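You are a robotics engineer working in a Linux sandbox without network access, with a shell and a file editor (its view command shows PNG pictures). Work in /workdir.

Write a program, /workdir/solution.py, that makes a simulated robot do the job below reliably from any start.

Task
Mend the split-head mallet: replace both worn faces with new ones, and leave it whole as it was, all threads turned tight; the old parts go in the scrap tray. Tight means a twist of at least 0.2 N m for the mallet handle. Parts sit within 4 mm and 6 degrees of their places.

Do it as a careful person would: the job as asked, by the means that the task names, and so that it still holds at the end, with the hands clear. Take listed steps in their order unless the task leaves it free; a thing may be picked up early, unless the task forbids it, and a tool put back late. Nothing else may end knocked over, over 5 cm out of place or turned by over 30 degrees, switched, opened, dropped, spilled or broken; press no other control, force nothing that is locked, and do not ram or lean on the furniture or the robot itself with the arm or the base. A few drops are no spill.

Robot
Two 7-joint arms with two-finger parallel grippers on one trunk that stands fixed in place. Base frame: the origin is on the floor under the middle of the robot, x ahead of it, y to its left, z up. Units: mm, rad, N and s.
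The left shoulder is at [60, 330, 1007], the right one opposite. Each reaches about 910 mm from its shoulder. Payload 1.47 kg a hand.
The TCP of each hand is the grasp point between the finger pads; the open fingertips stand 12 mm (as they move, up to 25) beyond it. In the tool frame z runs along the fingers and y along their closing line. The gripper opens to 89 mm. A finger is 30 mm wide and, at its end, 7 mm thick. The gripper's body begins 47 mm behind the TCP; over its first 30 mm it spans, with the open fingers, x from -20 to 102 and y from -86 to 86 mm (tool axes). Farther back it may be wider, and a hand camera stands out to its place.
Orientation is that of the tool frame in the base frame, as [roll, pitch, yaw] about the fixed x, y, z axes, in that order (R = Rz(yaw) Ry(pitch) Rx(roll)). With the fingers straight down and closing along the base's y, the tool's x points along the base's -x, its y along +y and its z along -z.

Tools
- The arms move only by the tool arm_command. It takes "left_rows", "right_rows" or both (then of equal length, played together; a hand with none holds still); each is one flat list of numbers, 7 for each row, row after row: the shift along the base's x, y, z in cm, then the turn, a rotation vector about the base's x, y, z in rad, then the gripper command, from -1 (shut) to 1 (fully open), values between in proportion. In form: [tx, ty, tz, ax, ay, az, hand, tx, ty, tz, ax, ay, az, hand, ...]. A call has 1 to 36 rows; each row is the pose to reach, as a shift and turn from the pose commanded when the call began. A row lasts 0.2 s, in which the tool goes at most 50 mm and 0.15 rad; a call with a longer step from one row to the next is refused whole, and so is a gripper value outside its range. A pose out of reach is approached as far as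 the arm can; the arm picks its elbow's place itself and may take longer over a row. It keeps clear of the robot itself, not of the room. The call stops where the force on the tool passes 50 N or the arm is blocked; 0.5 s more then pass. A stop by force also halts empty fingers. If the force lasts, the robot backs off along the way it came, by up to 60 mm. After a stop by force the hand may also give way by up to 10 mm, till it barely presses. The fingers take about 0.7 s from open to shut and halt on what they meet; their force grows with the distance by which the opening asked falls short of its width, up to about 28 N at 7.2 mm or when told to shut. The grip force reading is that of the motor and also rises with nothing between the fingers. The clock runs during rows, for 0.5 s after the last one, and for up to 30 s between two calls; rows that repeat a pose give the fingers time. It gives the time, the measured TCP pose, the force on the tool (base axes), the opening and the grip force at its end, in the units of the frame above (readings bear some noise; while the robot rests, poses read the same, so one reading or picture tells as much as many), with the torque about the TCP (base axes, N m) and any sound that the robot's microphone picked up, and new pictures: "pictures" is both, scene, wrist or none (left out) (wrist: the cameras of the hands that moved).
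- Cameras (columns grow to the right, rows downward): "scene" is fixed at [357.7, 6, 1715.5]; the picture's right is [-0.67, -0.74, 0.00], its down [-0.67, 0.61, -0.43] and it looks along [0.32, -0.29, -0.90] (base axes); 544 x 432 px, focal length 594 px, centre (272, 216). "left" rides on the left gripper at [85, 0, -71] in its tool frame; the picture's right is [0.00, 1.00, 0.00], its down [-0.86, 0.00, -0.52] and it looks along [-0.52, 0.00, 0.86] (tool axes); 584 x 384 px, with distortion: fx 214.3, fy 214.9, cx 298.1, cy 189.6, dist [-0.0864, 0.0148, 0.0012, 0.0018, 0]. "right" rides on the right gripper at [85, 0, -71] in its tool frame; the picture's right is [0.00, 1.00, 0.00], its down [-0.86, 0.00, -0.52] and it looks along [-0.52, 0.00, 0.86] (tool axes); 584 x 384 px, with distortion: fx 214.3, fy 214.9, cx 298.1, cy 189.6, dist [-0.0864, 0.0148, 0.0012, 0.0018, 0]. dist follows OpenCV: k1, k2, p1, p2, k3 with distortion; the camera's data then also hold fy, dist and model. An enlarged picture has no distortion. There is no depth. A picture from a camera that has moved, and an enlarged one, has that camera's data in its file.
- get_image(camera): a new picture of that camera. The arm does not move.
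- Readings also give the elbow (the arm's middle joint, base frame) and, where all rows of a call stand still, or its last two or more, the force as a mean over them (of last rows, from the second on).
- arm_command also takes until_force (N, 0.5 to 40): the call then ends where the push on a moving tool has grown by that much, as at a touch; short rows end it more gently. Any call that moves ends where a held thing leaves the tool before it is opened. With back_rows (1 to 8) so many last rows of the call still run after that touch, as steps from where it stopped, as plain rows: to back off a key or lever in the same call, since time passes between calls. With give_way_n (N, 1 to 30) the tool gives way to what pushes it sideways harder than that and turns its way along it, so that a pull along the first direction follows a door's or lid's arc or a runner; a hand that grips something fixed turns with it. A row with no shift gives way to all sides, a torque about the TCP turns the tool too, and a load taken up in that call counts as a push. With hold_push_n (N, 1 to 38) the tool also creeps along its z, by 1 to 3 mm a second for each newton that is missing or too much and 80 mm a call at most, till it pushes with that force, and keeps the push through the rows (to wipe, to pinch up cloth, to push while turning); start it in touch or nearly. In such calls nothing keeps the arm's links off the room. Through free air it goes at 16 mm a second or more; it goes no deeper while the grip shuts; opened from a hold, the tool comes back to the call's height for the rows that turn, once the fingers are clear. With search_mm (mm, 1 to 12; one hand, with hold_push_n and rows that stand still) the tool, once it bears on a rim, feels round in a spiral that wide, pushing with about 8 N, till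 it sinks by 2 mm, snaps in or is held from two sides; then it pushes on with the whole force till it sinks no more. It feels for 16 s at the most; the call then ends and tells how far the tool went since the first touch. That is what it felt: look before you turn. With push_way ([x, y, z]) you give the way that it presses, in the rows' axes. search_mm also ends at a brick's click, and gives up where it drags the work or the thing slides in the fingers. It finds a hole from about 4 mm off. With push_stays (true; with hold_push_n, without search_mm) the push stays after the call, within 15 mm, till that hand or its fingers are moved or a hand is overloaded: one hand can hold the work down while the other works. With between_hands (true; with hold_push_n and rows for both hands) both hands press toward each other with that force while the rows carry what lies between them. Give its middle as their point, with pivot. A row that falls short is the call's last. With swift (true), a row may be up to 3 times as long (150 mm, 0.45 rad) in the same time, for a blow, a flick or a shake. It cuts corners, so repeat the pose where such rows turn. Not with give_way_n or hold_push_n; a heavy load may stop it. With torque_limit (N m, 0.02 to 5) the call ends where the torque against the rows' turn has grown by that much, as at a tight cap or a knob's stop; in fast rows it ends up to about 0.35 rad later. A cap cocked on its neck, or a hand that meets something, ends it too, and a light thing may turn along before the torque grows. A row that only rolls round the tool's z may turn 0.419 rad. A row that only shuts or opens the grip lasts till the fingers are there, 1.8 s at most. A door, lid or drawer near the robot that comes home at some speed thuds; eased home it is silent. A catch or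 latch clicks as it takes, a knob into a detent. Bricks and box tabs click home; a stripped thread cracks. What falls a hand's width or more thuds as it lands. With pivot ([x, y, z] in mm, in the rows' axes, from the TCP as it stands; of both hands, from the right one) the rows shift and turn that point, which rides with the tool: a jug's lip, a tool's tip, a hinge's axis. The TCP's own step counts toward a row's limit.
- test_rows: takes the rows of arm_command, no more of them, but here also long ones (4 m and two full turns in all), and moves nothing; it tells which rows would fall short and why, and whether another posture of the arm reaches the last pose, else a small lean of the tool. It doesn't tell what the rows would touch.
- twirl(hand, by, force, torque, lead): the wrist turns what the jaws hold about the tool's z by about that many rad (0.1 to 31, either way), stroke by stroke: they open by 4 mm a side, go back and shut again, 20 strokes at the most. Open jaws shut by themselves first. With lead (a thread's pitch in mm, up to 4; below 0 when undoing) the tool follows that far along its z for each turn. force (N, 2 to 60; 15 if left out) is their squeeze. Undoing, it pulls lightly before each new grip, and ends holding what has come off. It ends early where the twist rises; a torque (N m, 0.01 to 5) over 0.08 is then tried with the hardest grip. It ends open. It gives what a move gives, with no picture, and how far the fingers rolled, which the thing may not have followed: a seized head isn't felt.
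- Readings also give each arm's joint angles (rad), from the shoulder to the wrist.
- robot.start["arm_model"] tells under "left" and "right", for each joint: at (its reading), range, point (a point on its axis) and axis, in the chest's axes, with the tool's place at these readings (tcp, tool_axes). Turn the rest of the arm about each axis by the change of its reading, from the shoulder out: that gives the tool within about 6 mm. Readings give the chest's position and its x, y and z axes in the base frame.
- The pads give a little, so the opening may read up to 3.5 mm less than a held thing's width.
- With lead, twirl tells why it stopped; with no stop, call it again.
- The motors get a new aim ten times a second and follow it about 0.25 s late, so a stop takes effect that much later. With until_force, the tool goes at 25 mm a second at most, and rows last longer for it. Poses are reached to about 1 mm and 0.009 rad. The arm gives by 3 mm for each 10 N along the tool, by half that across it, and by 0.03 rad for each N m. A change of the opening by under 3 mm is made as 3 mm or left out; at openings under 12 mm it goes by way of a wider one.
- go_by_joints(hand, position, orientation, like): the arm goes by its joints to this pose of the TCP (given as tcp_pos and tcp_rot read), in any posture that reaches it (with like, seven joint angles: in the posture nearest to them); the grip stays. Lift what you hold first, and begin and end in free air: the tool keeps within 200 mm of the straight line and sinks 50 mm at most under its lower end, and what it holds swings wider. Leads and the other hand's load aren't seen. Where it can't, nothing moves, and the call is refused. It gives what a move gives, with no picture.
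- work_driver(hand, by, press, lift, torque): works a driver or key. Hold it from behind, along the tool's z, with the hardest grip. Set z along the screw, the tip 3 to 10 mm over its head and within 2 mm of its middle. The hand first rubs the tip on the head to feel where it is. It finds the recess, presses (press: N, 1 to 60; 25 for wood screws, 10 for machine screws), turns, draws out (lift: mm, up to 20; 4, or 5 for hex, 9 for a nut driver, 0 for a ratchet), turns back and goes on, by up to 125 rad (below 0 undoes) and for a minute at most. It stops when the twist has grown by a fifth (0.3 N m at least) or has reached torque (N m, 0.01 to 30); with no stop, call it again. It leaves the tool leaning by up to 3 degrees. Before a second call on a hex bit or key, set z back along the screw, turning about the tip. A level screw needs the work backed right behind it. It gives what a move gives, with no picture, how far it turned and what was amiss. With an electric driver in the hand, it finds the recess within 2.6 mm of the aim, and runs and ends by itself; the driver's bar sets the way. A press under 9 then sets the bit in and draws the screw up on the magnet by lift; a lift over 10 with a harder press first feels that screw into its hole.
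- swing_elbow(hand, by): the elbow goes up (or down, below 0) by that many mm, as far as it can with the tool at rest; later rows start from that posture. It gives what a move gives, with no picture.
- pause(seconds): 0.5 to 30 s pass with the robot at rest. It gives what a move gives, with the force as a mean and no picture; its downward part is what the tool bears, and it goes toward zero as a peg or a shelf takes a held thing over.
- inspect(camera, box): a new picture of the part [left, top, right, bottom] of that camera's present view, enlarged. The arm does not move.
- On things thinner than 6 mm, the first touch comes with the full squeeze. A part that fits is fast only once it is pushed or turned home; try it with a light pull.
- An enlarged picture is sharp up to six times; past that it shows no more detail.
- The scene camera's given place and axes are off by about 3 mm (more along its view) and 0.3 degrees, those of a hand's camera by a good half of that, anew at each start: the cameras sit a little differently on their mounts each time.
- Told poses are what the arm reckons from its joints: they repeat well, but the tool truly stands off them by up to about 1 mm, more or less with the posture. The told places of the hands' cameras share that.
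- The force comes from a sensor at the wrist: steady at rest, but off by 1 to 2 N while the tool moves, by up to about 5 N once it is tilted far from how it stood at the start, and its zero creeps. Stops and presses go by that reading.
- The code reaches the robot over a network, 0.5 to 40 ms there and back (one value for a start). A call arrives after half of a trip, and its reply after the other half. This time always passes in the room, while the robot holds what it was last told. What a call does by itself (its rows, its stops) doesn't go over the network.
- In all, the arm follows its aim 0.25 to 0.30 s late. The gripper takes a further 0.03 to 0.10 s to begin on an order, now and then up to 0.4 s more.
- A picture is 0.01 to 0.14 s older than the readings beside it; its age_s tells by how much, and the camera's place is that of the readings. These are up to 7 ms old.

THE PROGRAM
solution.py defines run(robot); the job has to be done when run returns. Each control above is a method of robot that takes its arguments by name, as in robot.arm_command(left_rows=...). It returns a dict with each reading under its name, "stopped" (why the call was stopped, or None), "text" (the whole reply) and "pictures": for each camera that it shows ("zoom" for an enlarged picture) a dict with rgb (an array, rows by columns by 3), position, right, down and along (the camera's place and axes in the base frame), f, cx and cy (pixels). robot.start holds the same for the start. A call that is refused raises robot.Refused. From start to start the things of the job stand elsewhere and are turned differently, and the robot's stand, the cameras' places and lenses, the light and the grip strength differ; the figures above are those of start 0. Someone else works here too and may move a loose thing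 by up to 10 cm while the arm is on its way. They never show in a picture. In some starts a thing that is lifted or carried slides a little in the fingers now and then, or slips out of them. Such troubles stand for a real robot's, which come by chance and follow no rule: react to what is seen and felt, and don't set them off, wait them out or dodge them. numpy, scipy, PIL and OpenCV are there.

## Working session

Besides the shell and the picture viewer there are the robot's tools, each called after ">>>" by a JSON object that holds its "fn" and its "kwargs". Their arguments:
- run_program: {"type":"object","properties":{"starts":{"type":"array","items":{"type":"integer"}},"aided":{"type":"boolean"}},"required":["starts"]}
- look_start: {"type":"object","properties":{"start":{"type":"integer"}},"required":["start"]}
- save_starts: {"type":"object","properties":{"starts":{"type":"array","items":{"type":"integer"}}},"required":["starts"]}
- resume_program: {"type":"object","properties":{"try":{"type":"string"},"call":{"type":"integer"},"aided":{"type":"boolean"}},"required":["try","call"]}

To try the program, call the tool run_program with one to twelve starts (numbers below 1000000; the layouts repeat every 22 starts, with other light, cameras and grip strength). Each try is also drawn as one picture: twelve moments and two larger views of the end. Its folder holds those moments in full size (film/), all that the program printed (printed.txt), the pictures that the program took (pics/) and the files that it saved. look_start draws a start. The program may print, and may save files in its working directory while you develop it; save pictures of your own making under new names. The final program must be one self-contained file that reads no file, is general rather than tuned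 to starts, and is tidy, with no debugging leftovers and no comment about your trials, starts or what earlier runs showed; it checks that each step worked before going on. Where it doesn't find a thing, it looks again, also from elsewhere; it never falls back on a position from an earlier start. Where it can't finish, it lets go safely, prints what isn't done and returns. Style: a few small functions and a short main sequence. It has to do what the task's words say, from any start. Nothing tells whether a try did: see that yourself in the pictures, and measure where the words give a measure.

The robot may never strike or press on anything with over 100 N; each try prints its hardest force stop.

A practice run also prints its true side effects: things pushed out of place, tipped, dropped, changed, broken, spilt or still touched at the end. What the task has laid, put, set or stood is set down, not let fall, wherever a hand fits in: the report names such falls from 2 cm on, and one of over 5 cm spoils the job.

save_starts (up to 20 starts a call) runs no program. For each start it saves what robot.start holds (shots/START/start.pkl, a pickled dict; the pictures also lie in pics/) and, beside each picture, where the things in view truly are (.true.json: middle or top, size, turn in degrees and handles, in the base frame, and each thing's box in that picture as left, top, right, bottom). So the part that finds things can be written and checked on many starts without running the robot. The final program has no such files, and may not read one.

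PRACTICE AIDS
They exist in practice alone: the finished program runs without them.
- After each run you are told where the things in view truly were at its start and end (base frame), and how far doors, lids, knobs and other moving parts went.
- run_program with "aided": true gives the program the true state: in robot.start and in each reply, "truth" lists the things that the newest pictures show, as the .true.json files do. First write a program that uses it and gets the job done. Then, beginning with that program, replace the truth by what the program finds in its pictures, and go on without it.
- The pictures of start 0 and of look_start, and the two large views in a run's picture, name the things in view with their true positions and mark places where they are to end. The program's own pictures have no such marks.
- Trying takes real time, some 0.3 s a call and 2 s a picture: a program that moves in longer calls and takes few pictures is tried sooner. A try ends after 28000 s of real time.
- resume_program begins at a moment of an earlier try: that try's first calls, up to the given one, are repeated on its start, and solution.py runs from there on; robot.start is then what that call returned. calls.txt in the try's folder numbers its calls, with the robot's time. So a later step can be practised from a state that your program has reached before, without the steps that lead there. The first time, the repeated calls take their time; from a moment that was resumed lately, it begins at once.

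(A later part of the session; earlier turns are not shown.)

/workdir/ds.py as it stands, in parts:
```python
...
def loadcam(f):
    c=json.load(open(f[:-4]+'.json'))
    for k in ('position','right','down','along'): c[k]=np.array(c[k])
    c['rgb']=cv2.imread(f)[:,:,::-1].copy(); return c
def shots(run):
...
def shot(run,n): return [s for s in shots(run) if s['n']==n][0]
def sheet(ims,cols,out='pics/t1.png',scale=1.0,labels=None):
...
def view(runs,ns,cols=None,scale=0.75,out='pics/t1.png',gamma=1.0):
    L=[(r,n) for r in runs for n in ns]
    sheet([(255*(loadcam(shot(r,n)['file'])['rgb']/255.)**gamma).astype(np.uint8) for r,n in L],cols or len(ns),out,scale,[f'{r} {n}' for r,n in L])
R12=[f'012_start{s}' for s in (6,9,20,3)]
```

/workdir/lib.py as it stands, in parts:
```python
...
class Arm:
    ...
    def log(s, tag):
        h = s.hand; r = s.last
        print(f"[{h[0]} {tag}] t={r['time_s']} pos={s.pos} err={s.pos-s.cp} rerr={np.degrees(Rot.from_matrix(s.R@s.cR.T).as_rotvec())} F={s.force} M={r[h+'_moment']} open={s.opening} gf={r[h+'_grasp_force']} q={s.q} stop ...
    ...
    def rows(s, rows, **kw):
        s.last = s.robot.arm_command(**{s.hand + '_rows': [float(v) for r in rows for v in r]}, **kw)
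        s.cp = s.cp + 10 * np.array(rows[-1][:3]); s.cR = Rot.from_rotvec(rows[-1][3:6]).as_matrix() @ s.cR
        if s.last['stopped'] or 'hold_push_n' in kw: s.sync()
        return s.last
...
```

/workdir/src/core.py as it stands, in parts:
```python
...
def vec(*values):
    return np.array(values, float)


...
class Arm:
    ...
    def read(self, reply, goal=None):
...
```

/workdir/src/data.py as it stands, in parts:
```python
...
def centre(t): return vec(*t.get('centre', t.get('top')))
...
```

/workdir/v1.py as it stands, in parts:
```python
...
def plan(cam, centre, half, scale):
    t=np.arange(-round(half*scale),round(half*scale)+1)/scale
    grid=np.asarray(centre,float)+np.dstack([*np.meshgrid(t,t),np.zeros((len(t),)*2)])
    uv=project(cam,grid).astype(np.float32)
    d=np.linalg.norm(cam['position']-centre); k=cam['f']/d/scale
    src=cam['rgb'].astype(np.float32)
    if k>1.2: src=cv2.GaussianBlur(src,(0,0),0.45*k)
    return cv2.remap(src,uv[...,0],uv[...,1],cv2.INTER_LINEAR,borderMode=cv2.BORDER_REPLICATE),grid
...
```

```bash
cd /workdir && cat ds.py v1.py v2.py v3.py; cat solution.py | tail -60
```

```text
import json, glob, numpy as np, cv2, os
from scipy.spatial.transform import Rotation
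def loadcam(f):
    c=json.load(open(f[:-4]+'.json'))
    for k in ('position','right','down','along'): c[k]=np.array(c[k])
    c['rgb']=cv2.imread(f)[:,:,::-1].copy(); return c
def shots(run):
    fs=sorted((f for f in glob.glob(f'runs/{run}/pics/*.png') if not os.path.basename(f).startswith('000')),key=lambda f:int(os.path.basename(f).split('_')[0]))
    out=[]; last={}
    for l in open(f'runs/{run}/calls.jsonl'):
        r=json.loads(l)
        if r['call'] in ('get_image','inspect'):
            if len(out)>=len(fs): break
            h=r['hand']
            out.append(dict(n=r['n'],by='>'.join(r['by']),file=fs[len(out)],truth=r.get('truth',[]),hand=h,run=run,pos=np.array(last[h+'_tcp_pos']),rot=Rotation.from_euler('xyz',last[h+'_tcp_rot']).as_matrix(),opening=last[h+'_opening'],last=last))
        else: last=r
    return out
def shot(run,n): return [s for s in shots(run) if s['n']==n][0]
def sheet(ims,cols,out='pics/t1.png',scale=1.0,labels=None):
    ims=[np.ascontiguousarray(i) for i in ims]
    ims=[cv2.resize(i,None,fx=scale,fy=scale,interpolation=cv2.INTER_AREA if scale<1 else cv2.INTER_CUBIC) for i in ims]
    h=max(i.shape[0] for i in ims); w=max(i.shape[1] for i in ims); rows=(len(ims)+cols-1)//cols
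    o=np.zeros((rows*h,cols*w,3),np.uint8)
    for k,i in enumerate(ims):
        if i.ndim==2: i=np.dstack([i]*3)
        i=np.ascontiguousarray(i.astype(np.uint8))
        if labels: cv2.putText(i,str(labels[k]),(3,13),0,0.42,(255,255,0),1)
        o[k//cols*h:k//cols*h+i.shape[0],k%cols*w:k%cols*w+i.shape[1]]=i
    cv2.imwrite(out,o[:,:,::-1])
def view(runs,ns,cols=None,scale=0.75,out='pics/t1.png',gamma=1.0):
    L=[(r,n) for r in runs for n in ns]
    sheet([(255*(loadcam(shot(r,n)['file'])['rgb']/255.)**gamma).astype(np.uint8) for r,n in L],cols or len(ns),out,scale,[f'{r} {n}' for r,n in L])
R12=[f'012_start{s}' for s in (6,9,20,3)]
import numpy as np, cv2
from ds import *
from lib import project
from scipy.optimize import least_squares
np.set_printoptions(precision=2,suppress=True,linewidth=170)
def plan(cam, centre, half, scale):
    t=np.arange(-round(half*scale),round(half*scale)+1)/scale
    grid=np.asarray(centre,float)+np.dstack([*np.meshgrid(t,t),np.zeros((len(t),)*2)])
    uv=project(cam,grid).astype(np.float32)
    d=np.linalg.norm(cam['position']-centre); k=cam['f']/d/scale
    src=cam['rgb'].astype(np.float32)
    if k>1.2: src=cv2.GaussianBlur(src,(0,0),0.45*k)
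    return cv2.remap(src,uv[...,0],uv[...,1],cv2.INTER_LINEAR,borderMode=cv2.BORDER_REPLICATE),grid
def find_disc(cam, guess, radius, search, weights=(1/3,1/3,1/3), facing=None, arc=0.0, scale=5, soft=0.05, blur=0.3, dbg=False):
    img,grid=plan(cam,guess,search+radius+2,scale)
    f=cv2.GaussianBlur(np.log(img+8)@np.float32(weights),(0,0),blur*scale)
    gy,gx=np.gradient(f*scale); m=np.hypot(gx,gy)+soft
    n=round((radius+1.5)*scale); x,y=np.meshgrid(*[np.arange(-n,n+1)/scale]*2); r=np.hypot(x,y)+1e-6
    ring=np.exp(-0.5*((r-radius)*scale/1.0)**2)
    if facing is not None: ring*=(x*facing[0]+y*facing[1])/r>arc
    ring/=ring.sum()
    sc=-(cv2.filter2D(gx/m,-1,ring*x/r)+cv2.filter2D(gy/m,-1,ring*y/r))
    sc[np.linalg.norm(grid-guess,axis=2)>search]=-1
    i=np.unravel_index(sc.argmax(),sc.shape)
    w=np.clip(sc-0.93*sc[i],0,None)*(np.linalg.norm(grid-grid[i],axis=2)<1.5)
    p=(grid*w[...,None]).sum((0,1))/w.sum() if sc[i]>0 else grid[i]
    if dbg:
        o=np.clip(img*1.3,0,255).astype(np.uint8).copy(); c=((p-grid[0,0])[:2]*scale*16).astype(int)
        cv2.circle(o,tuple(c),int(radius*scale*16),(0,255,0),1,cv2.LINE_AA,4); return p,sc[i],o
    return p,sc[i]
if __name__=='__main__':
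  for run in R12:
    S=shots(run); M=np.array([t for t in S[0]['truth'] if t['name']=='mallet jaw'][0]['centre']); M[2]=740
    ims=[]
    for s in S:
        if 'zoom' not in s['file']: continue
        c=loadcam(s['file']); o=[]
        for sx,sy in ((-1,-1),(-1,1),(1,1),(1,-1)):
            g=M+[sx*32,sy*52,9.5]; u,v=project(c,g)
            if not(8<u<576 and 8<v<376): o.append('   --   '); continue
            p,sc,im=find_disc(c,g,3.5,6,dbg=True); ims.append(im)
            o.append(f'{(p-g)[:2]} {sc:.2f}')
        if run==R12[0] or s['n'] in (4,8,10,12,37): print(s['n'],s['by'][4:22],*o)
    if run==R12[0]: sheet(ims,14)
from v1 import *
import pickle
SG=np.array([(-1,-1),(-1,1),(1,1),(1,-1)])
def collect(run):
    S=shots(run); M=np.array([t for t in S[0]['truth'] if t['name']=='mallet jaw'][0]['centre'],float); M[2]=740
    O=[]
    for s in S:
        if 'zoom' not in s['file'] or s['hand']!='right': continue
        c=loadcam(s['file']); A=np.array([c['right'],c['down'],c['along']])
        for k,(sx,sy) in enumerate(SG):
            g=M+[sx*34.5,sy*52.7,9.5]; u,v=project(c,g)
            if not(20<u<564 and 20<v<364): continue
            p,sc=find_disc(c,g,3.5,6)
            if sc>0.62: O.append((s['n'],k,c['position'],A,A@(p-c['position'])))
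    return M,O
def resid(O,M,x,geo):
    # x: t(3) w(3) dM(3) yaw
    out=[]
    W=Rotation.from_rotvec(x[3:6]).as_matrix(); Y=Rotation.from_euler('z',x[9]).as_matrix()
    for n,k,pos,A,d in O:
        s=M+x[6:9]+Y@[SG[k][0]*geo[0],SG[k][1]*geo[1],geo[2]]
        o=pos+x[:3]@A; r=(W@d)@A
        out.append((o+r*(s[2]-o[2])/r[2]-s)[:2])
    return np.array(out)
PR=np.r_[[1.2]*3,[0.002]*3,50,50,20,1]
if __name__=='__main__':
    D=[collect(r) for r in R12]; pickle.dump(D,open('pics/D.pkl','wb'))
    def f(z):
        o=[]
        for i,(M,O) in enumerate(D):
            x=z[3+10*i:13+10*i]; o+=[resid(O,M,x,z[:3]).ravel()/0.3,x/np.r_[PR[:6],5,5,0.7,1]]
        return np.concatenate(o)
    z=least_squares(f,np.r_[34.5,52.7,9.5,np.zeros(40)],x_scale=np.r_[1,1,1,np.tile(np.r_[1,1,1,.002,.002,.002,1,1,1,.01],4)]).x
    print('geo',z[:3])
    for i,(M,O) in enumerate(D):
        x=z[3+10*i:13+10*i]; r=resid(O,M,x,z[:3]); print(R12[i],x[:3],np.degrees(x[3:6]),x[6:9],np.degrees(x[9]),'rms',r.std())
        ns=np.array([o[0] for o in O]); print('   ',*[f'{n}:{r[ns==n].mean(0).round(1)}' for n in np.unique(ns)])
        for use in ([4,8,10,12],[4,8,12],[4,8,10,12,37]):
            O2=[o for o in O if o[0] in use]
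            x=least_squares(lambda x:np.r_[resid(O2,M,x,z[:3]).ravel()/0.3,x/PR],np.zeros(10),x_scale=np.minimum(PR,1)).x
            r=resid(O,M,x,z[:3]); print('     part',use,x[:3],np.degrees(x[3:6]),x[6:9],np.degrees(x[9]).round(2),'rms',r.std().round(2),np.abs(r).max().round(1))
from v2 import *
GEO=np.array([34.22,52.14,13.22])
def calib(M,O): return least_squares(lambda x:np.r_[resid(O,M,x,GEO).ravel()/0.3,x/PR],np.zeros(10),x_scale=np.minimum(PR,1),loss='soft_l1').x
def fix(c,x):
    c=dict(c); A=np.array([c['right'],c['down'],c['along']]); c['position']=c['position']+x[:3]@A
    c['right'],c['down'],c['along']=Rotation.from_rotvec(x[3:6]).as_matrix().T@A; return c
D=pickle.load(open('pics/D.pkl','rb')); X=[calib(*d) for d in D]
if __name__=='__main__':
  for r in (10.5,11,11.5,12):
   for h in (24,28,32):
    o=[]; ims=[]
    for run,(M,O),x in zip(R12,D,X):
        for n in (8,10,12):
            s=shot(run,n); c=fix(loadcam(s['file']),x); g=M+x[6:9]+[0,0,69+h]; f=s['rot'][:,0]
            p,sc,im=find_disc(c,g,r,5,(1,0.5,-1),facing=f,arc=0.25,dbg=True); o.append([(p-g)@f,(p-g)@s['rot'][:,1],sc]); ims.append(im)
    print(r,h,np.mean(o,0),np.std(o,0))
    if (r,h)==(11.5,28): keep=ims
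  for run,(M,O),x in zip(R12,D,X):
    o=[]
    for n in (37,96,133,170,192):
        s=shot(run,n); c=fix(loadcam(s['file']),x); g=M+x[6:9]+[0,0,81]; f=-s['rot'][:,0]
        p,sc,im=find_disc(c,g,5.8,6,facing=f,arc=-0.1,dbg=True); keep.append(im)
        t=[t for t in s['truth'] if t['name']=='mallet crown']
        o.append(f"{(p-g)[:2]} {sc:.2f} {t and (np.array(t[0]['centre'])-M)[:2]} {t and t[0]['tilt']}")
    print(*o,sep=' | ')
  sheet(keep,8)
    def by_joints(self, pos, rot, like):
        angles = Rotation.from_matrix(rot).as_euler("xyz")
        self.read(self.robot.go_by_joints(hand=self.hand, position=pos.tolist(),
                                          orientation=angles.tolist(), like=like))
        self.check_arrival(pos, rot)

    def twirl(self, **options):
        """Twirl until it ends by itself, and tell why it did."""
        for _ in range(4):
            self.read(self.robot.twirl(hand=self.hand, force=30, **options))
            self.grip = -1.0 if "held" in (self.stopped or "") else self.opening / 44.5 - 1
            if self.stopped:
                break
        return self.stopped or ""

    def holds(self, width):
        return abs(self.opening - width) < 3.5

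def run(robot):
    a = Arm(robot, 'right'); b = Arm(robot, 'left')
    b.by_joints(vec(520, 250, 1000), aim(-30, 75), [0.3, 0.4, 0, 1.9, 0, -0.5, 0])
    a.by_joints(vec(580, -250, 1060), aim(0, 45), [0.1, 0, 0, 2, 0, 0.3, 0]); robot.get_image(camera='right')
    a.move(vec(610, -250, 1080), aim(0, 35)); robot.get_image(camera='right')


import json as _json, traceback as _tb
class Spy:
    def __init__(s, robot):
        s.r, s.start, s.Refused, s.n = robot, robot.start, robot.Refused, 0
        s.f = open('log.txt', 'w'); s.j = open('calls.jsonl', 'w'); s.seen = {}; s.truth = robot.start.get('truth', [])
    def note(s, *a): print('#', *a, file=s.f, flush=True)
    def __getattr__(s, name):
        def call(**kw):
            r = getattr(s.r, name)(**kw); s.n += 1
            st = [f for f in _tb.extract_stack()[:-1] if f.name not in ('<module>',)][-6:]
            names = [f.name for f in st]
            if 'run' in names: names = names[names.index('run') + 1:]
            h = kw.get('hand') or kw.get('camera') or ('left' if 'left_rows' in kw else 'right')
            if h == 'scene': h = 'right'
            rec = {k: v for k, v in r.items() if k not in ('pictures', 'text')}; rec.update(n=s.n, call=name, by=names, hand=h)
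            s.j.write(_json.dumps(rec, default=lambda o: np.asarray(o).tolist()) + '\n'); s.j.flush()
            if name in ('get_image', 'inspect'):
                s.truth = r.get('truth', [])
                T = [f"{t['name'].replace('mallet ', '')}{[round(v) for v in t.get('centre', t.get('top'))]}/{t['yaw']:.0f}/{t.get('tilt')}" for t in s.truth
                     if t['name'] not in ('scrap tray',) and s.seen.get((t['name'], str(t.get('centre', t.get('top'))), t.get('tilt'))) is None]
                for t in s.truth: s.seen[(t['name'], str(t.get('centre', t.get('top'))), t.get('tilt'))] = 1
                print(s.n, name, h[0], '>'.join(names[-3:]), *T, file=s.f, flush=True)
            else:
                R = Rotation.from_euler('xyz', r[h + '_tcp_rot']).as_matrix()
                print(s.n, f"{r['time_s']:.0f}s", h[0], '>'.join(n for n in names if n != 'glide'), r[h + '_tcp_pos'], f"az{azimuth_of(R[:, 0]):.0f}", 'F', r[h + '_wrist_force'], 'o', r[h + '_opening'],
                      'q', np.round(r[h + '_joint angles'], 1).tolist(), (r['stopped'] or '')[-60:], file=s.f, flush=True)
            return r
        return call
_run = run
def run(robot):
    global SPY
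    SPY = Spy(robot)
    try: _run(SPY)
    except Exception:
        SPY.note(_tb.format_exc()); print(_tb.format_exc()[-400:])
```

View /workdir/start0/pics/000_scene.png

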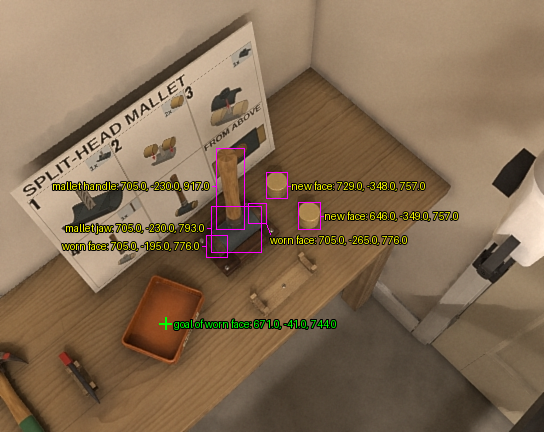

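```bash
cd /workdir && python -c "
from ds import *
R=[f'014_start{s}' for s in (22,23,24,26,29,30,32,34,36,37,38,43)]
print([ (s['n'],s['file']) for s in shots(R[0])])
view(R,[3],cols=3,scale=0.85)
print(shots(R[0])[0]['truth'])
"
```

```text
[(3, 'runs/014_start22/pics/004_right.png'), (5, 'runs/014_start22/pics/006_right.png')]
[{'name': 'new face', 'centre': [646.0, -349.0, 757.0], 'size': [38.0, 38.0, 34.0], 'yaw': 94.0, 'tilt': 0, 'foot_top_z': [740.0, 774.0]}, {'name': 'new face', 'centre': [729.0, -348.0, 757.0], 'size': [38.0, 38.0, 34.0], 'yaw': -165.0, 'tilt': 0, 'foot_top_z': [740.0, 774.0]}, {'name': 'mallet jaw', 'centre': [705.0, -230.0, 793.0], 'size': [76.0, 49.0, 33.0], 'yaw': -90.0, 'tilt': 0, 'foot_top_z': [776.0, 809.0]}, {'name': 'mallet handle', 'centre': [705.0, -230.0, 917.0], 'size': [28.0, 30.0, 215.0], 'yaw': -90.0, 'tilt': 0, 'foot_top_z': [809.0, 1024.0]}, {'name': 'worn face', 'centre': [705.0, -195.0, 776.0], 'size': [38.0, 38.0, 34.0], 'yaw': -177.0, 'tilt': 90, 'foot_top_z': [757.0, 795.0]}, {'name': 'worn face', 'centre': [705.0, -265.0, 776.0], 'size': [38.0, 38.0, 34.0], 'yaw': -165.0, 'tilt': 90, 'foot_top_z': [757.0, 795.0]}, {'name': 'scrap', 'top': [671.0, -41.0, 744.0], 'size': [119.0, 89.0], 'yaw': -63.0}, {'name': 'hammer peg', 'centre': [622.0, 461.0, 782.0], 'size': [18.0, 18.0, 72.0], 'yaw': -90.0, 'tilt': 0, 'foot_top_z': [746.0, 818.0]}, {'name': 'mallet crown', 'centre': [705.0, -230.0, 787.0], 'size': [76.0, 49.0, 70.0], 'yaw': -90.0, 'tilt': 0, 'foot_top_z': [752.0, 822.0]}, {'name': 'mallet leaflet', 'centre': [839.0, -193.0, 890.0], 'size': [420.0, 95.0, 300.0], 'yaw': -89.0, 'tilt': 0, 'foot_top_z': [740.0, 1040.0]}, {'name': 'nail set', 'centre': [684.0, 116.0, 756.0], 'size': [11.0, 11.0, 104.0], 'yaw': -90.0, 'tilt':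 90, 'foot_top_z': [750.0, 762.0]}, {'name': 'hammer peg', 'centre': [664.0, 461.0, 782.0], 'size': [18.0, 18.0, 72.0], 'yaw': -90.0, 'tilt': 0, 'foot_top_z': [746.0, 818.0]}, {'name': 'green curved claw hammer', 'centre': [690.0, 214.0, 751.0], 'size': [96.0, 23.0, 250.0], 'yaw': -90.0, 'tilt': 90, 'foot_top_z': [739.0, 764.0]}, {'name': 'yellow tack hammer', 'centre': [678.0, 348.0, 748.0], 'size': [78.0, 18.0, 225.0], 'yaw': -90.0, 'tilt': 90, 'foot_top_z': [739.0, 758.0]}, {'name': 'hammer peg', 'centre': [622.0, 509.0, 782.0], 'size': [18.0, 18.0, 72.0], 'yaw': -90.0, 'tilt': 0, 'foot_top_z': [746.0, 818.0]}, {'name': 'hammer peg', 'centre': [706.0, 461.0, 782.0], 'size': [18.0, 18.0, 72.0], 'yaw': -90.0, 'tilt': 0, 'foot_top_z': [746.0, 818.0]}]
```

View /workdir/pics/t1.png

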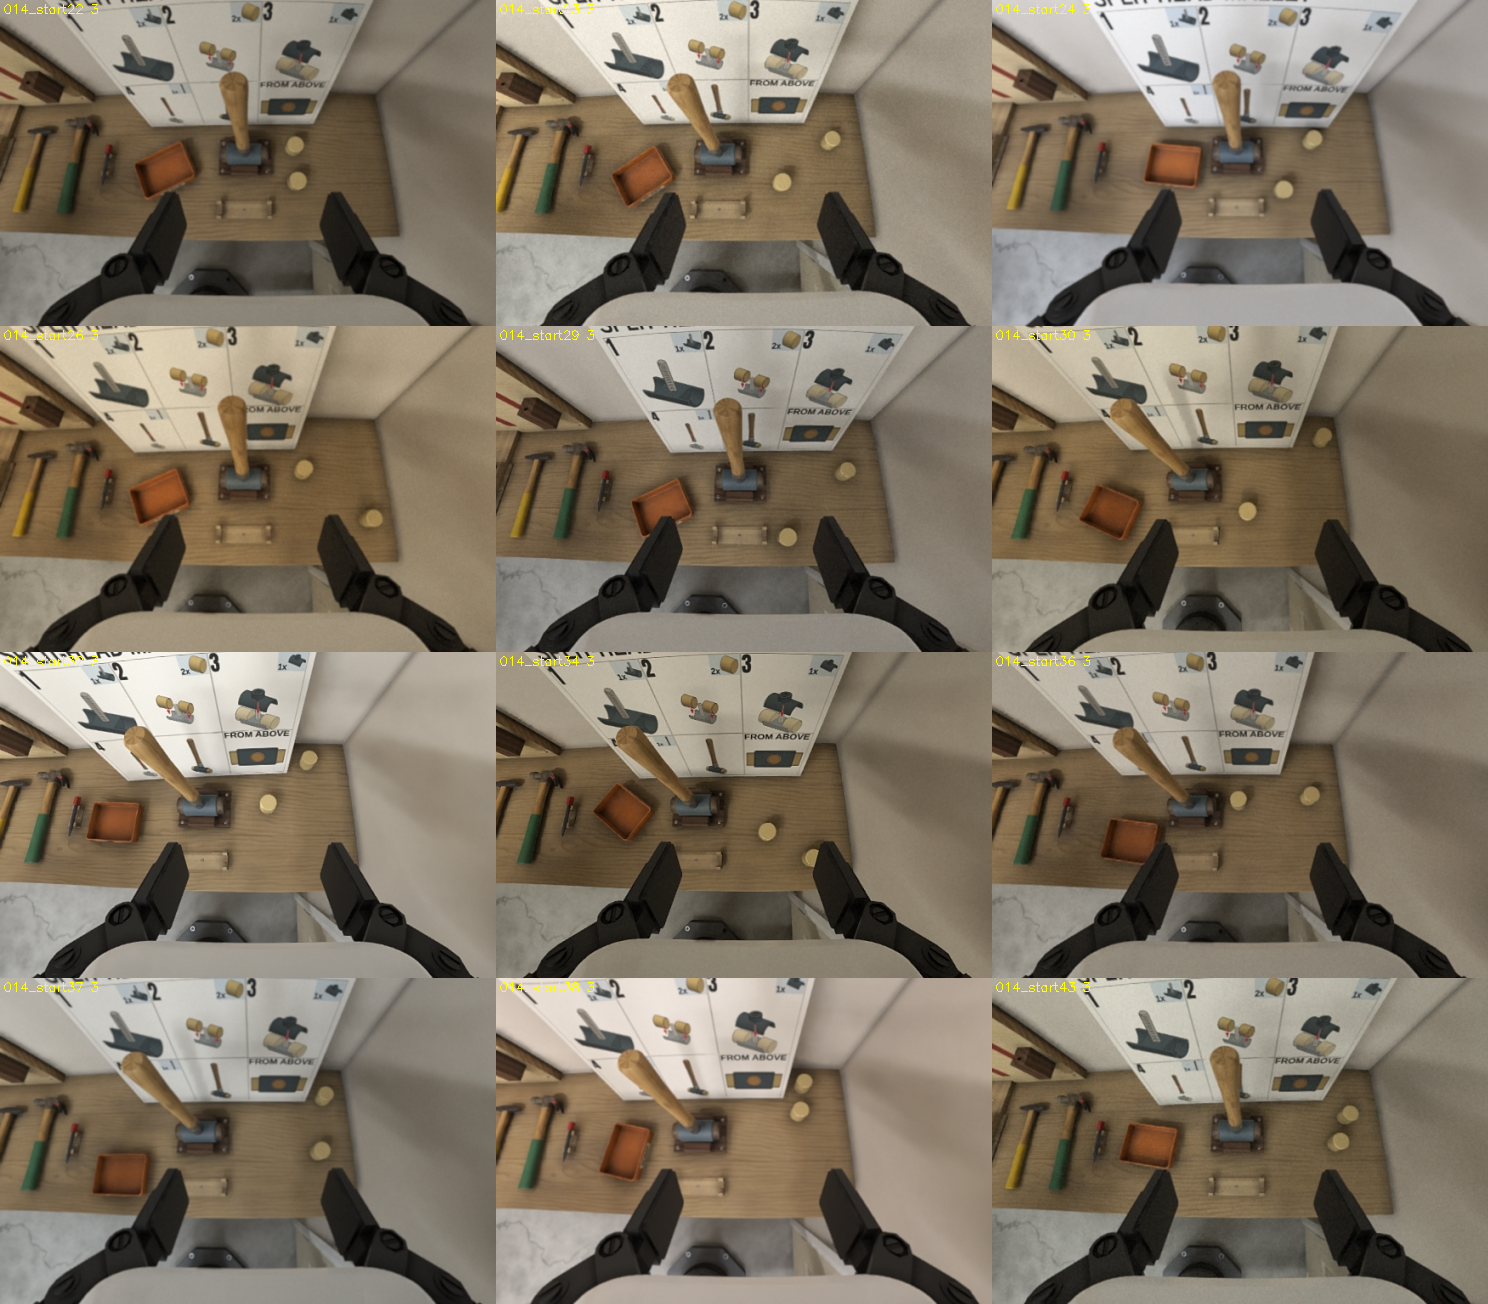

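```bash
cd /workdir && python -c "
from ds import *
R=[f'014_start{s}' for s in (22,26,29,30,34,38)]
view(R,[5],cols=3,scale=0.85)
"
```

```text
(no output)
```

View /workdir/pics/t1.png

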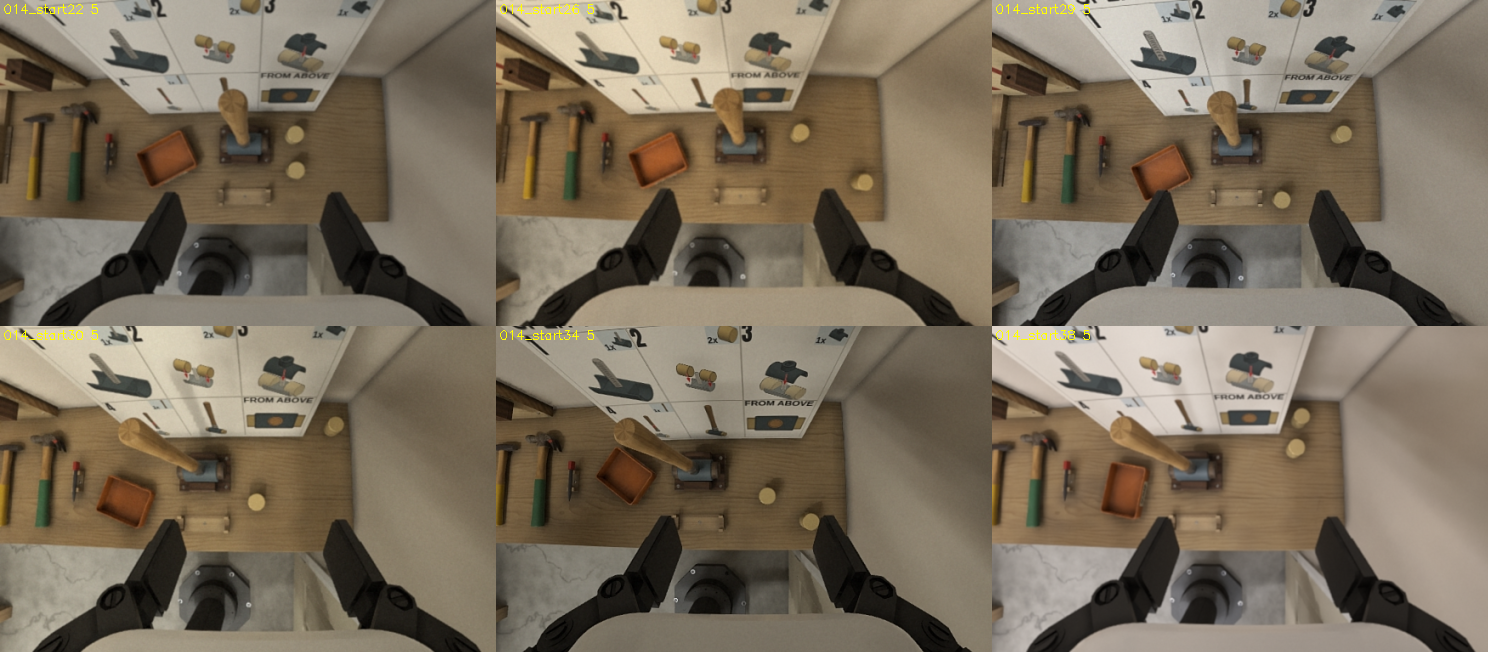

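```bash
cd /workdir && cat > c1.py <<'E'
from v1 import *
R14=[f'014_start{s}' for s in (22,23,24,26,29,30,32,34,36,37,38,43)]
def T(s,n): return [t for t in s['truth'] if t['name']==n]
def cen(t): return np.array(t.get('centre',t.get('top')),float)
if __name__=='__main__':
  ims=[]; rows={}
  for run in R14:
    s=shot(run,5); c=loadcam(s['file']); M=cen(T(s,'mallet jaw')[0]); M[2]=740
    img,grid=plan(c,np.array([700,-230,760.]),330,0.5)
    on=(abs(grid[...,0]-660)<110)&(abs(grid[...,1]+200)<270)
    L=np.log(img+4); wood=np.median(L[on],0); L-=wood
    F=np.dstack([L.mean(2),L[...,0]-L[...,1],L[...,1]-L[...,2]])
    ims.append(np.clip(128+F*[90,200,200],0,255)[::-1,::-1].transpose(1,0,2)[60:290])
    def samp(p):
        q=np.log(plan(c,np.array(p,float),3,1)[0].mean((0,1))+4)-wood; return [q.mean(),q[0]-q[1],q[1]-q[2]]
    for k,p in dict(jaw=M+[-12,-24,57],worn=M+[0,-46,55],plate=M+[-15,-56,11],tray=cen(T(s,'scrap')[0]),f0=cen(T(s,'new face')[0])+[0,0,17],f1=cen(T(s,'new face')[1])+[0,0,17],cradle=M+[-123,20,3],handle=M+[0,0,284],wall=M+[0,-368,60]).items(): rows.setdefault(k,[]).append(samp(p))
    rows.setdefault('wood',[]).append([wood.mean(),wood[0]-wood[1],wood[1]-wood[2]])
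  for k,v in rows.items(): print(k,np.min(v,0),np.max(v,0))
  sheet(ims,4,scale=1.1)
E
python c1.py
```

```text
jaw [ 0.03 -0.31 -0.35] [ 0.18 -0.27 -0.34]
worn [-0.46 -0.04 -0.13] [-0.2  -0.01 -0.09]
plate [-0.69 -0.   -0.13] [-0.52  0.06 -0.07]
tray [-0.28  0.32  0.21] [-0.03  0.36  0.32]
f0 [ 0.16 -0.07  0.05] [ 0.47 -0.04  0.1 ]
f1 [ 0.27 -0.07  0.05] [ 0.51 -0.04  0.09]
cradle [ 0.25 -0.06 -0.05] [ 0.37 -0.02 -0.03]
handle [0.03 0.03 0.12] [0.23 0.06 0.13]
wall [ 0.32 -0.15 -0.22] [ 0.5  -0.12 -0.19]
wood [4.29 0.17 0.23] [4.77 0.25 0.41]
```

View /workdir/pics/t1.png

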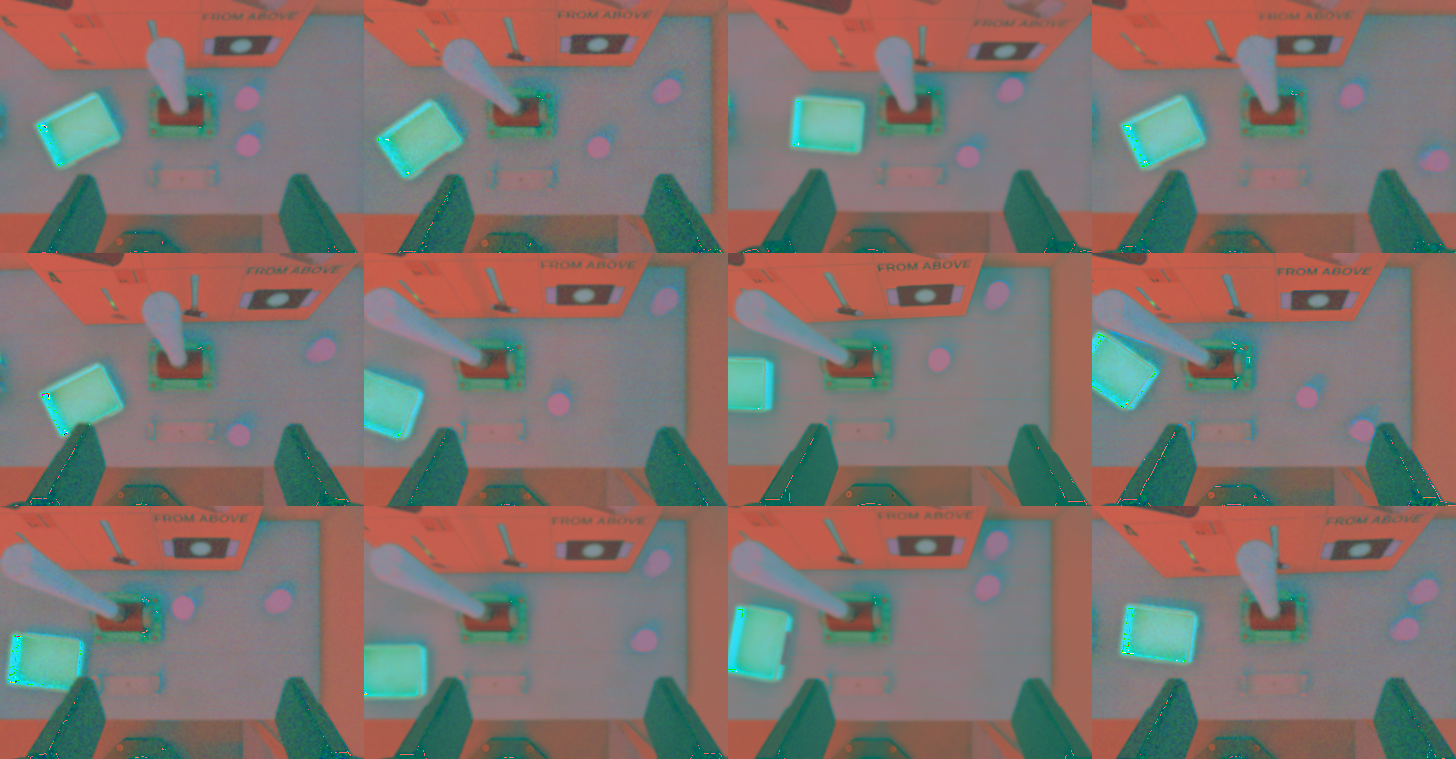

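```bash
cd /workdir && python -c "
from ds import *
print([(s['n'],s['by'][4:].replace('>pic','').replace('>zoom','*')) for s in shots(R12[0])])
"; cat lib.py | head -30
```

```text
[(3, 'survey'), (4, 'zoom'), (8, 'remove_handle*'), (10, 'remove_handle*'), (12, 'remove_handle*'), (18, 'remove_handle*'), (22, 'remove_handle'), (25, 'remove_handle'), (30, 'remove_handle'), (32, 'remove_handle'), (37, 'remove_jaw>see_crown*'), (42, 'remove_jaw'), (44, 'remove_jaw'), (49, 'remove_jaw*'), (54, 'scrap*'), (58, 'scrap'), (62, 'scrap'), (64, 'scrap'), (69, 'scrap'), (75, 'scrap*'), (79, 'scrap'), (83, 'scrap'), (85, 'scrap'), (90, 'scrap'), (96, 'see_crown*'), (100, 'new_face>survey'), (103, 'new_face'), (105, 'new_face*'), (107, 'new_face*'), (109, 'new_face*'), (111, 'new_face'), (113, 'new_face'), (115, 'new_face'), (117, 'new_face*'), (119, 'new_face'), (121, 'new_face'), (124, 'new_face'), (127, 'new_face*'), (133, 'new_face>see_crown*'), (137, 'new_face>survey'), (140, 'new_face'), (142, 'new_face*'), (144, 'new_face*'), (146, 'new_face*'), (148, 'new_face'), (150, 'new_face'), (152, 'new_face'), (154, 'new_face*'), (156, 'new_face'), (158, 'new_face'), (161, 'new_face'), (164, 'new_face*'), (170, 'new_face>see_crown*'), (177, 'fit_jaw'), (178, 'fit_jaw*'), (182, 'fit_jaw'), (184, 'fit_jaw'), (186, 'fit_jaw'), (192, 'fit_jaw>see_crown*'), (198, 'fit_handle'), (199, 'fit_handle'), (204, 'fit_handle'), (208, 'fit_handle*'), (211, 'fit_handle*'), (213, 'fit_handle*'), (215, 'fit_handle*'), (217, 'fit_handle*'), (219, 'pic'), (220, 'pic'), (221, '')]
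import numpy as np, cv2
from scipy.spatial.transform import Rotation as Rot
np.set_printoptions(precision=2, suppress=True, linewidth=160)
DOWN = np.diag([-1.0, 1.0, -1.0])
def rz(d): return Rot.from_euler('z', d, degrees=True).as_matrix()
def rx(d): return Rot.from_euler('x', d, degrees=True).as_matrix()
def ry(d): return Rot.from_euler('y', d, degrees=True).as_matrix()
def V(*a): return np.array(a, float)

class Arm:
    def __init__(s, robot, hand):
        s.robot, s.hand, s.last = robot, hand, robot.start
        s.sync()
        s.grip = 1.0 if s.opening > 85 else (-1.0 if s.last[hand + '_grasp_force'] > 5 else s.opening / 44.5 - 1)
    @property
    def pos(s): return np.array(s.last[s.hand + '_tcp_pos'], float)
    @property
    def R(s): return Rot.from_euler('xyz', s.last[s.hand + '_tcp_rot']).as_matrix()
    @property
    def opening(s): return s.last[s.hand + '_opening']
    @property
    def force(s): return np.array(s.last[s.hand + '_wrist_force'])
    @property
    def q(s): return np.array(s.last[s.hand + '_joint angles'])
    def log(s, tag):
        h = s.hand; r = s.last
        print(f"[{h[0]} {tag}] t={r['time_s']} pos={s.pos} err={s.pos-s.cp} rerr={np.degrees(Rot.from_matrix(s.R@s.cR.T).as_rotvec())} F={s.force} M={r[h+'_moment']} open={s.opening} gf={r[h+'_grasp_force']} q={s.q} stop={r['stopped']}")
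    def sync(s): s.cp, s.cR = s.pos, s.R
    def rows(s, rows, **kw):
        s.last = s.robot.arm_command(**{s.hand + '_rows': [float(v) for r in rows for v in r]}, **kw)
```

```bash
cd /workdir && python -c "
from ds import *
view(R12[:1],[37,49,62,64,90,103,105,109,117,133,170,178,182,184,192,199,211,213],cols=4,scale=0.64,gamma=0.8)
"
```

```text
(no output)
```

View /workdir/pics/t1.png

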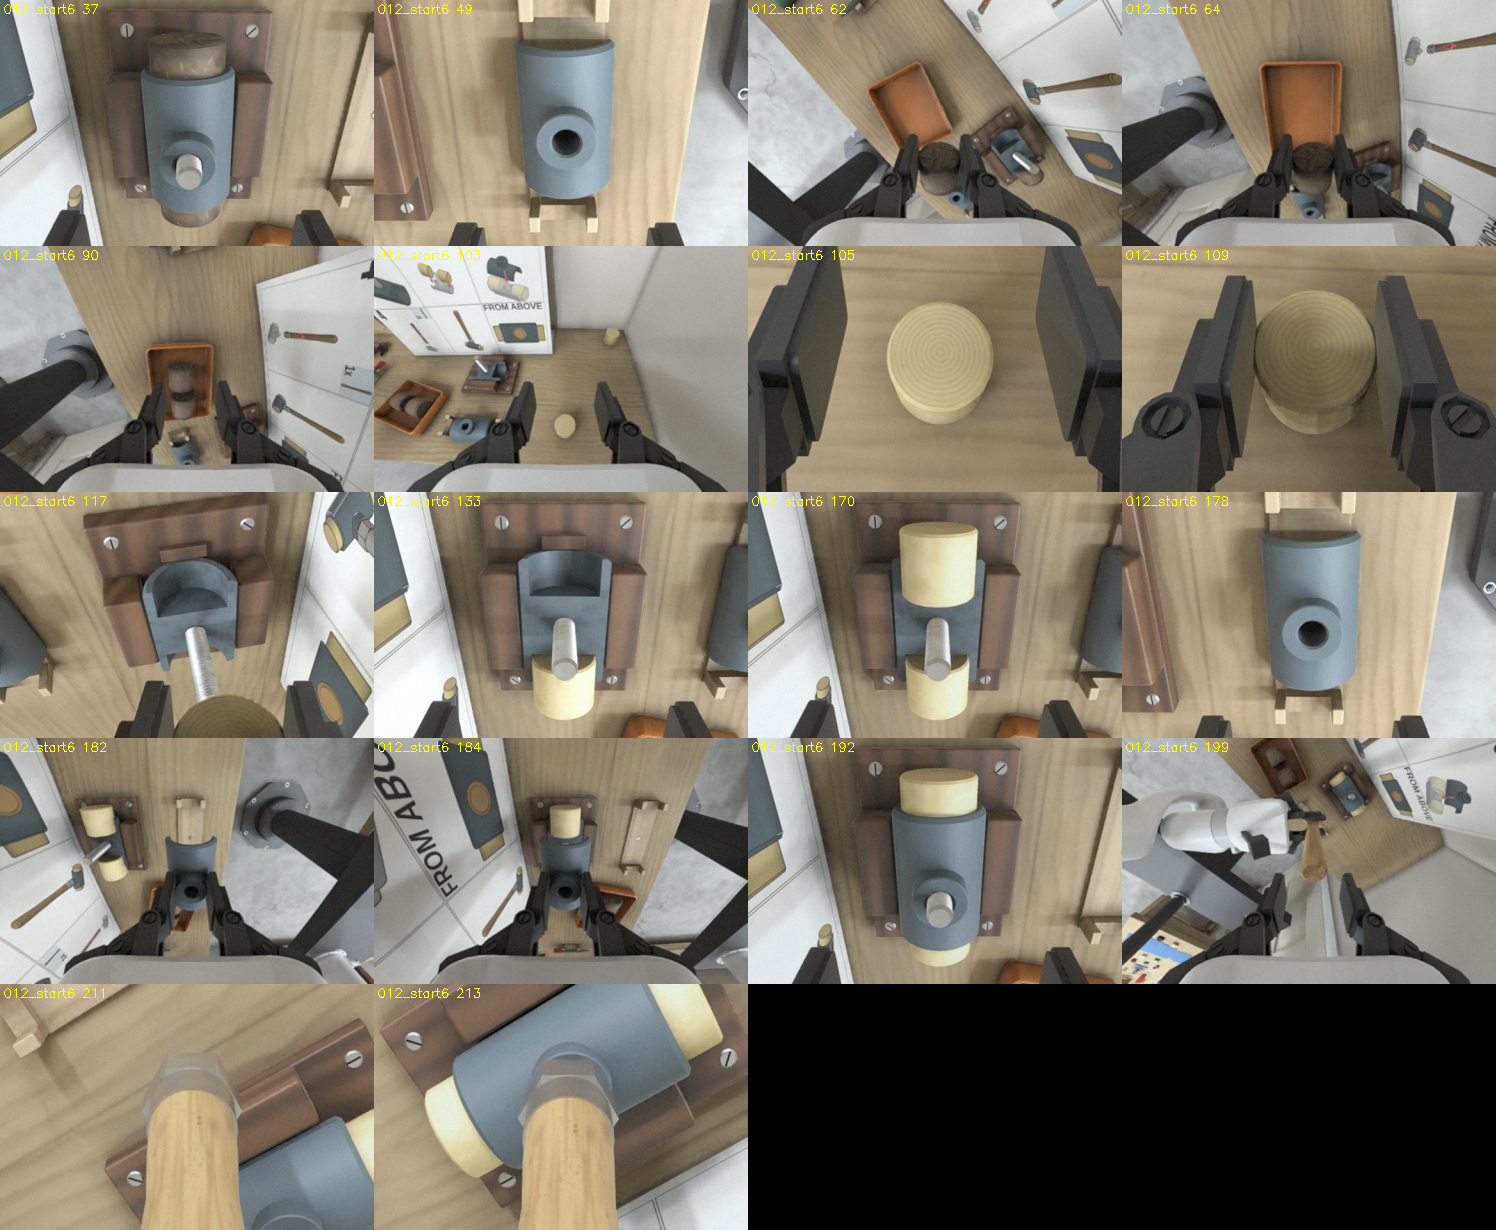

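```bash
cd /workdir && cat > src/vision.py <<'E'


class View:
    """A picture and its camera, corrected by the error (shift, turn) of the camera's mount."""

    def __init__(self, picture, error):
        self.picture = picture
        told = np.array([picture[key] for key in ("right", "down", "along")])
        self.origin = picture["position"] + error[:3] @ told
        self.axes = Rotation.from_rotvec(error[3:]).as_matrix().T @ told

    def project(self, points):
        lens = self.picture
        x, y, depth = np.moveaxis((points - self.origin) @ self.axes.T, -1, 0)
        x, y = (x, y) / np.maximum(depth, 1.0)
        k1, k2, p1, p2, k3 = lens.get("dist", np.zeros(5))
        r2 = x * x + y * y
        gain = 1 + r2 * (k1 + r2 * (k2 + r2 * k3)) + 2 * (p1 * y + p2 * x)
        return np.stack([lens["f"] * (x * gain + p2 * r2) + lens["cx"],
                         lens.get("fy", lens["f"]) * (y * gain + p1 * r2) + lens["cy"]], -1)

    def plan(self, centre, half, scale):
        """The level square round centre, as log colours, and the place of each of its pixels."""
        ticks = np.arange(-round(half * scale), round(half * scale) + 1) / scale
        grid = centre + np.dstack([*np.meshgrid(ticks, ticks), np.zeros((len(ticks),) * 2)])
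        shrink = self.picture["f"] / np.linalg.norm(self.origin - centre) / scale
        rgb = cv2.GaussianBlur(np.float32(self.picture["rgb"]), (0, 0), 0.45 * shrink)
        pixels = np.float32(np.clip(self.project(grid), -9, 999))
        flat = cv2.remap(rgb, pixels, None, cv2.INTER_LINEAR, borderMode=cv2.BORDER_REPLICATE)
        return np.log(flat + 4), grid

    def disc(self, guess, radius, search, shade=BRIGHT, facing=None):
        """Middle and score (up to 1) of a level disc that has more of shade than its surround."""
        scale = 5 if search < 12 else 2
        image, grid = self.plan(guess, search + radius + 2, scale)
        gy, gx = np.gradient(cv2.GaussianBlur(image @ np.float32(shade), (0, 0), 1.5) * scale)
        steep = np.hypot(gx, gy) + 0.01 * scale
        x, y = np.meshgrid(*[np.arange(-round(radius * scale) - 6, round(radius * scale) + 7)] * 2)
        r = np.hypot(x, y) + 1e-6
        ring = np.exp(-0.5 * (r - radius * scale) ** 2)
        if facing is not None:
            ring *= x * facing[0] + y * facing[1] > 0.25 * r
        ring /= -ring.sum() * r
        score = cv2.filter2D(gx / steep, -1, ring * x) + cv2.filter2D(gy / steep, -1, ring * y)
        score[np.linalg.norm(grid - guess, axis=2) > search] = 0
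        near = np.linalg.norm(grid - grid.reshape(-1, 3)[score.argmax()], axis=2) < 1.5
        weight = near * (np.maximum(score - 0.93 * score.max(), 0) + 1e-9)
        return np.tensordot(weight, grid, 2) / weight.sum(), score.max()

    def patches(self, centre, half, wood, kind):
        """Middle and azimuth of each patch that has the colour and size of this kind of thing."""
        image, grid = self.plan(centre, half, 1)
        light, red, yellow = np.moveaxis(cv2.GaussianBlur(image, (0, 0), 1) @ TINT - wood, -1, 0)
        wooden = np.hypot(red, yellow) < 0.06
        light -= np.median(light[wooden]) if wooden.any() else 0
        mask = cv2.morphologyEx(np.uint8(kind.colour(light, red, yellow)), cv2.MORPH_OPEN, np.ones((3, 3)))
        found = []
        for outline in cv2.findContours(mask, cv2.RETR_EXTERNAL, cv2.CHAIN_APPROX_SIMPLE)[0]:
            middle, sides, angle = cv2.minAreaRect(outline)
            misfit = np.abs(np.sort(sides) - kind.size).max()
            around = cv2.getRectSubPix(np.float32(wooden), (int(max(sides)) + 40,) * 2, middle)
            if misfit < kind.slack and around.mean() > 0.15:
                found.append((misfit, grid[0, 0] + (*middle, 0), angle + 90 * (sides[1] > sides[0]), sides, around.mean()))
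        return [item[1:] for item in sorted(found, key=lambda item: item[0])]
E
cat > vt.py <<'E'
from collections import namedtuple
exec(open('src/core.py').read())
BRIGHT=np.ones(3)/3
TINT=np.array([[1/3,1/3,1/3],[1,-1,0],[0,1,-1]]).T
Kind=namedtuple('Kind','colour size slack height')
HOLDER=Kind(lambda l,r,y:(l<-0.25)&(y<-0.03)|(y<-0.27),(84,120),18,12)
TRAY=Kind(lambda l,r,y:r>0.17,(96,126),16,24)
NEW=Kind(lambda l,r,y:y-r+0.25*l>0.11,(40,48),14,34)
JAW=Kind(lambda l,r,y:(y<-0.25)&(r<-0.21),(50,80),12,28)
WORN=Kind(lambda l,r,y:(y<-0.04)&(r>-0.09)&(r<0.12),(38,42),12,22)
exec(open('src/vision.py').read())
from ds import *
np.set_printoptions(precision=2,suppress=True,linewidth=170)
R14=[f'014_start{s}' for s in (22,23,24,26,29,30,32,34,36,37,38,43)]
def T(s,n): return [t for t in s['truth'] if t['name']==n]
def cen(t): return np.array(t.get('centre',t.get('top')),float)
def V(s,err=np.zeros(6)): return View(loadcam(s['file']),err)
def wood_of(v): return np.median(v.plan(vec(680,-230,740),150,0.5)[0].reshape(-1,3)@TINT,0)
def report(v,wood,kind,centre,half,truths):
    P=v.patches(vec(centre[0],centre[1],740+kind.height),half,wood,kind); o=[]
    for p,az,sides,ar in P:
        t=min(truths,key=lambda t:np.linalg.norm(cen(t)[:2]-p[:2])) if truths else dict(centre=[0,0,0],yaw=0)
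        o.append(f"{(p-cen(t))[:2].round(0)}{(az-t['yaw']+90)%180-90:.0f}° {np.sort(sides).round(0)}{ar:.1f}".replace('.]',']').replace('. ',' '))
    return f'{len(P)}:'+' '.join(o)
if __name__=='__main__':
  for run in R14:
    for n in (5,):
        s=shot(run,n); v=V(s); wood=wood_of(v)
        print(run[-2:],*[report(v,wood,k,(700,-200),380,T(s,nm)) for k,nm in ((HOLDER,'mallet jaw'),(TRAY,'scrap'),(NEW,'new face'))],sep=' | ')
E
python vt.py
```

```text
22 | 1:[-2  2]-3° [ 93 125]0.5 | 1:[ 2 -3]0° [101 134]0.5 | 2:[-1  4]-73° [39 46]0.7 [0 4]-4° [39 41]0.7
23 | 1:[-0 -2]-1° [ 97 128]0.5 | 1:[ 0 -6]0° [102 135]0.5 | 2:[-4  6]71° [38 50]0.7 [0 0]-6° [38 39]0.7
24 | 1:[5 6]0° [ 96 135]0.5 | 1:[ 7 -2]1° [ 99 131]0.5 | 2:[-1  5]30° [36 47]0.6 [4 2]38° [37 39]0.6
26 | 1:[1 1]-1° [ 92 126]0.5 | 1:[ 4 -2]-0° [101 136]0.5 | 2:[2 8]22° [37 51]0.7 [-2  4]82° [42 44]0.6
29 | 1:[0 0]0° [ 92 125]0.5 | 1:[ 2 -2]0° [ 99 132]0.5 | 2:[-3 10]-34° [38 52]0.7 [1 3]-11° [37 38]0.6
30 | 1:[ 3 -2]-1° [ 99 125]0.5 | 1:[ 2 -0]-0° [104 140]0.5 | 2:[-1  4]61° [33 43]0.5 [2 2]69° [38 39]0.8
32 | 0: | 1:[ 4 -9]0° [ 97 139]0.5 | 2:[-5  3]76° [35 49]0.7 [0 0]31° [38 40]0.8
34 | 1:[1 1]-1° [ 99 122]0.5 | 1:[ 2 -3]1° [108 138]0.3 | 2:[2 6]-10° [40 40]0.5 [2 5]-5° [37 38]0.7
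36 | 1:[3 4]-1° [100 129]0.5 | 1:[ 2 -3]0° [100 138]0.4 | 2:[-0  8]-74° [41 45]0.7 [-1  3]-63° [37 43]0.5
37 | 1:[ 2 -5]-1° [ 99 126]0.5 | 1:[ 2 -9]1° [100 137]0.4 | 2:[-3  0]-67° [35 46]0.6 [2 1]-71° [36 42]0.6
38 | 1:[ 2 -4]0° [100 129]0.5 | 1:[ 2 -5]0° [108 132]0.5 | 2:[-2  2]-41° [37 46]0.7 [-0 -1]54° [36 39]0.6
43 | 1:[5 1]1° [ 99 124]0.5 | 1:[ 5 -1]0° [101 137]0.5 | 2:[2 4]75° [39 49]0.6 [1 6]50° [39 52]0.6
```

```bash
cd /workdir && cat > t.py <<'E'
from vt import *
def dbg(v,wood,kind,centre,half):
    image, grid = v.plan(vec(centre[0],centre[1],740+kind.height), half, 1)
    light, red, yellow = np.moveaxis(cv2.GaussianBlur(image, (0, 0), 1) @ TINT - wood, -1, 0)
    wooden = np.hypot(red, yellow) < 0.06
    light -= np.median(light[wooden]) if wooden.any() else 0
    mask = cv2.morphologyEx(np.uint8(kind.colour(light, red, yellow)), cv2.MORPH_OPEN, np.ones((3, 3)))
    o=np.clip((np.exp(image)-4)*1.2,0,255).astype(np.uint8).copy()
    cv2.drawContours(o,cv2.findContours(mask, cv2.RETR_EXTERNAL, cv2.CHAIN_APPROX_SIMPLE)[0],-1,(0,255,0),1)
    return o[::-1,::-1].transpose(1,0,2)
if __name__=='__main__':
  ims=[]
  for run in R14:
    s=shot(run,5); v=V(s); wood=wood_of(v); ims.append(dbg(v,wood,HOLDER,cen(T(s,'mallet jaw')[0]),120))
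  sheet(ims,6)
E
python t.py
```

```text
(no output)
```

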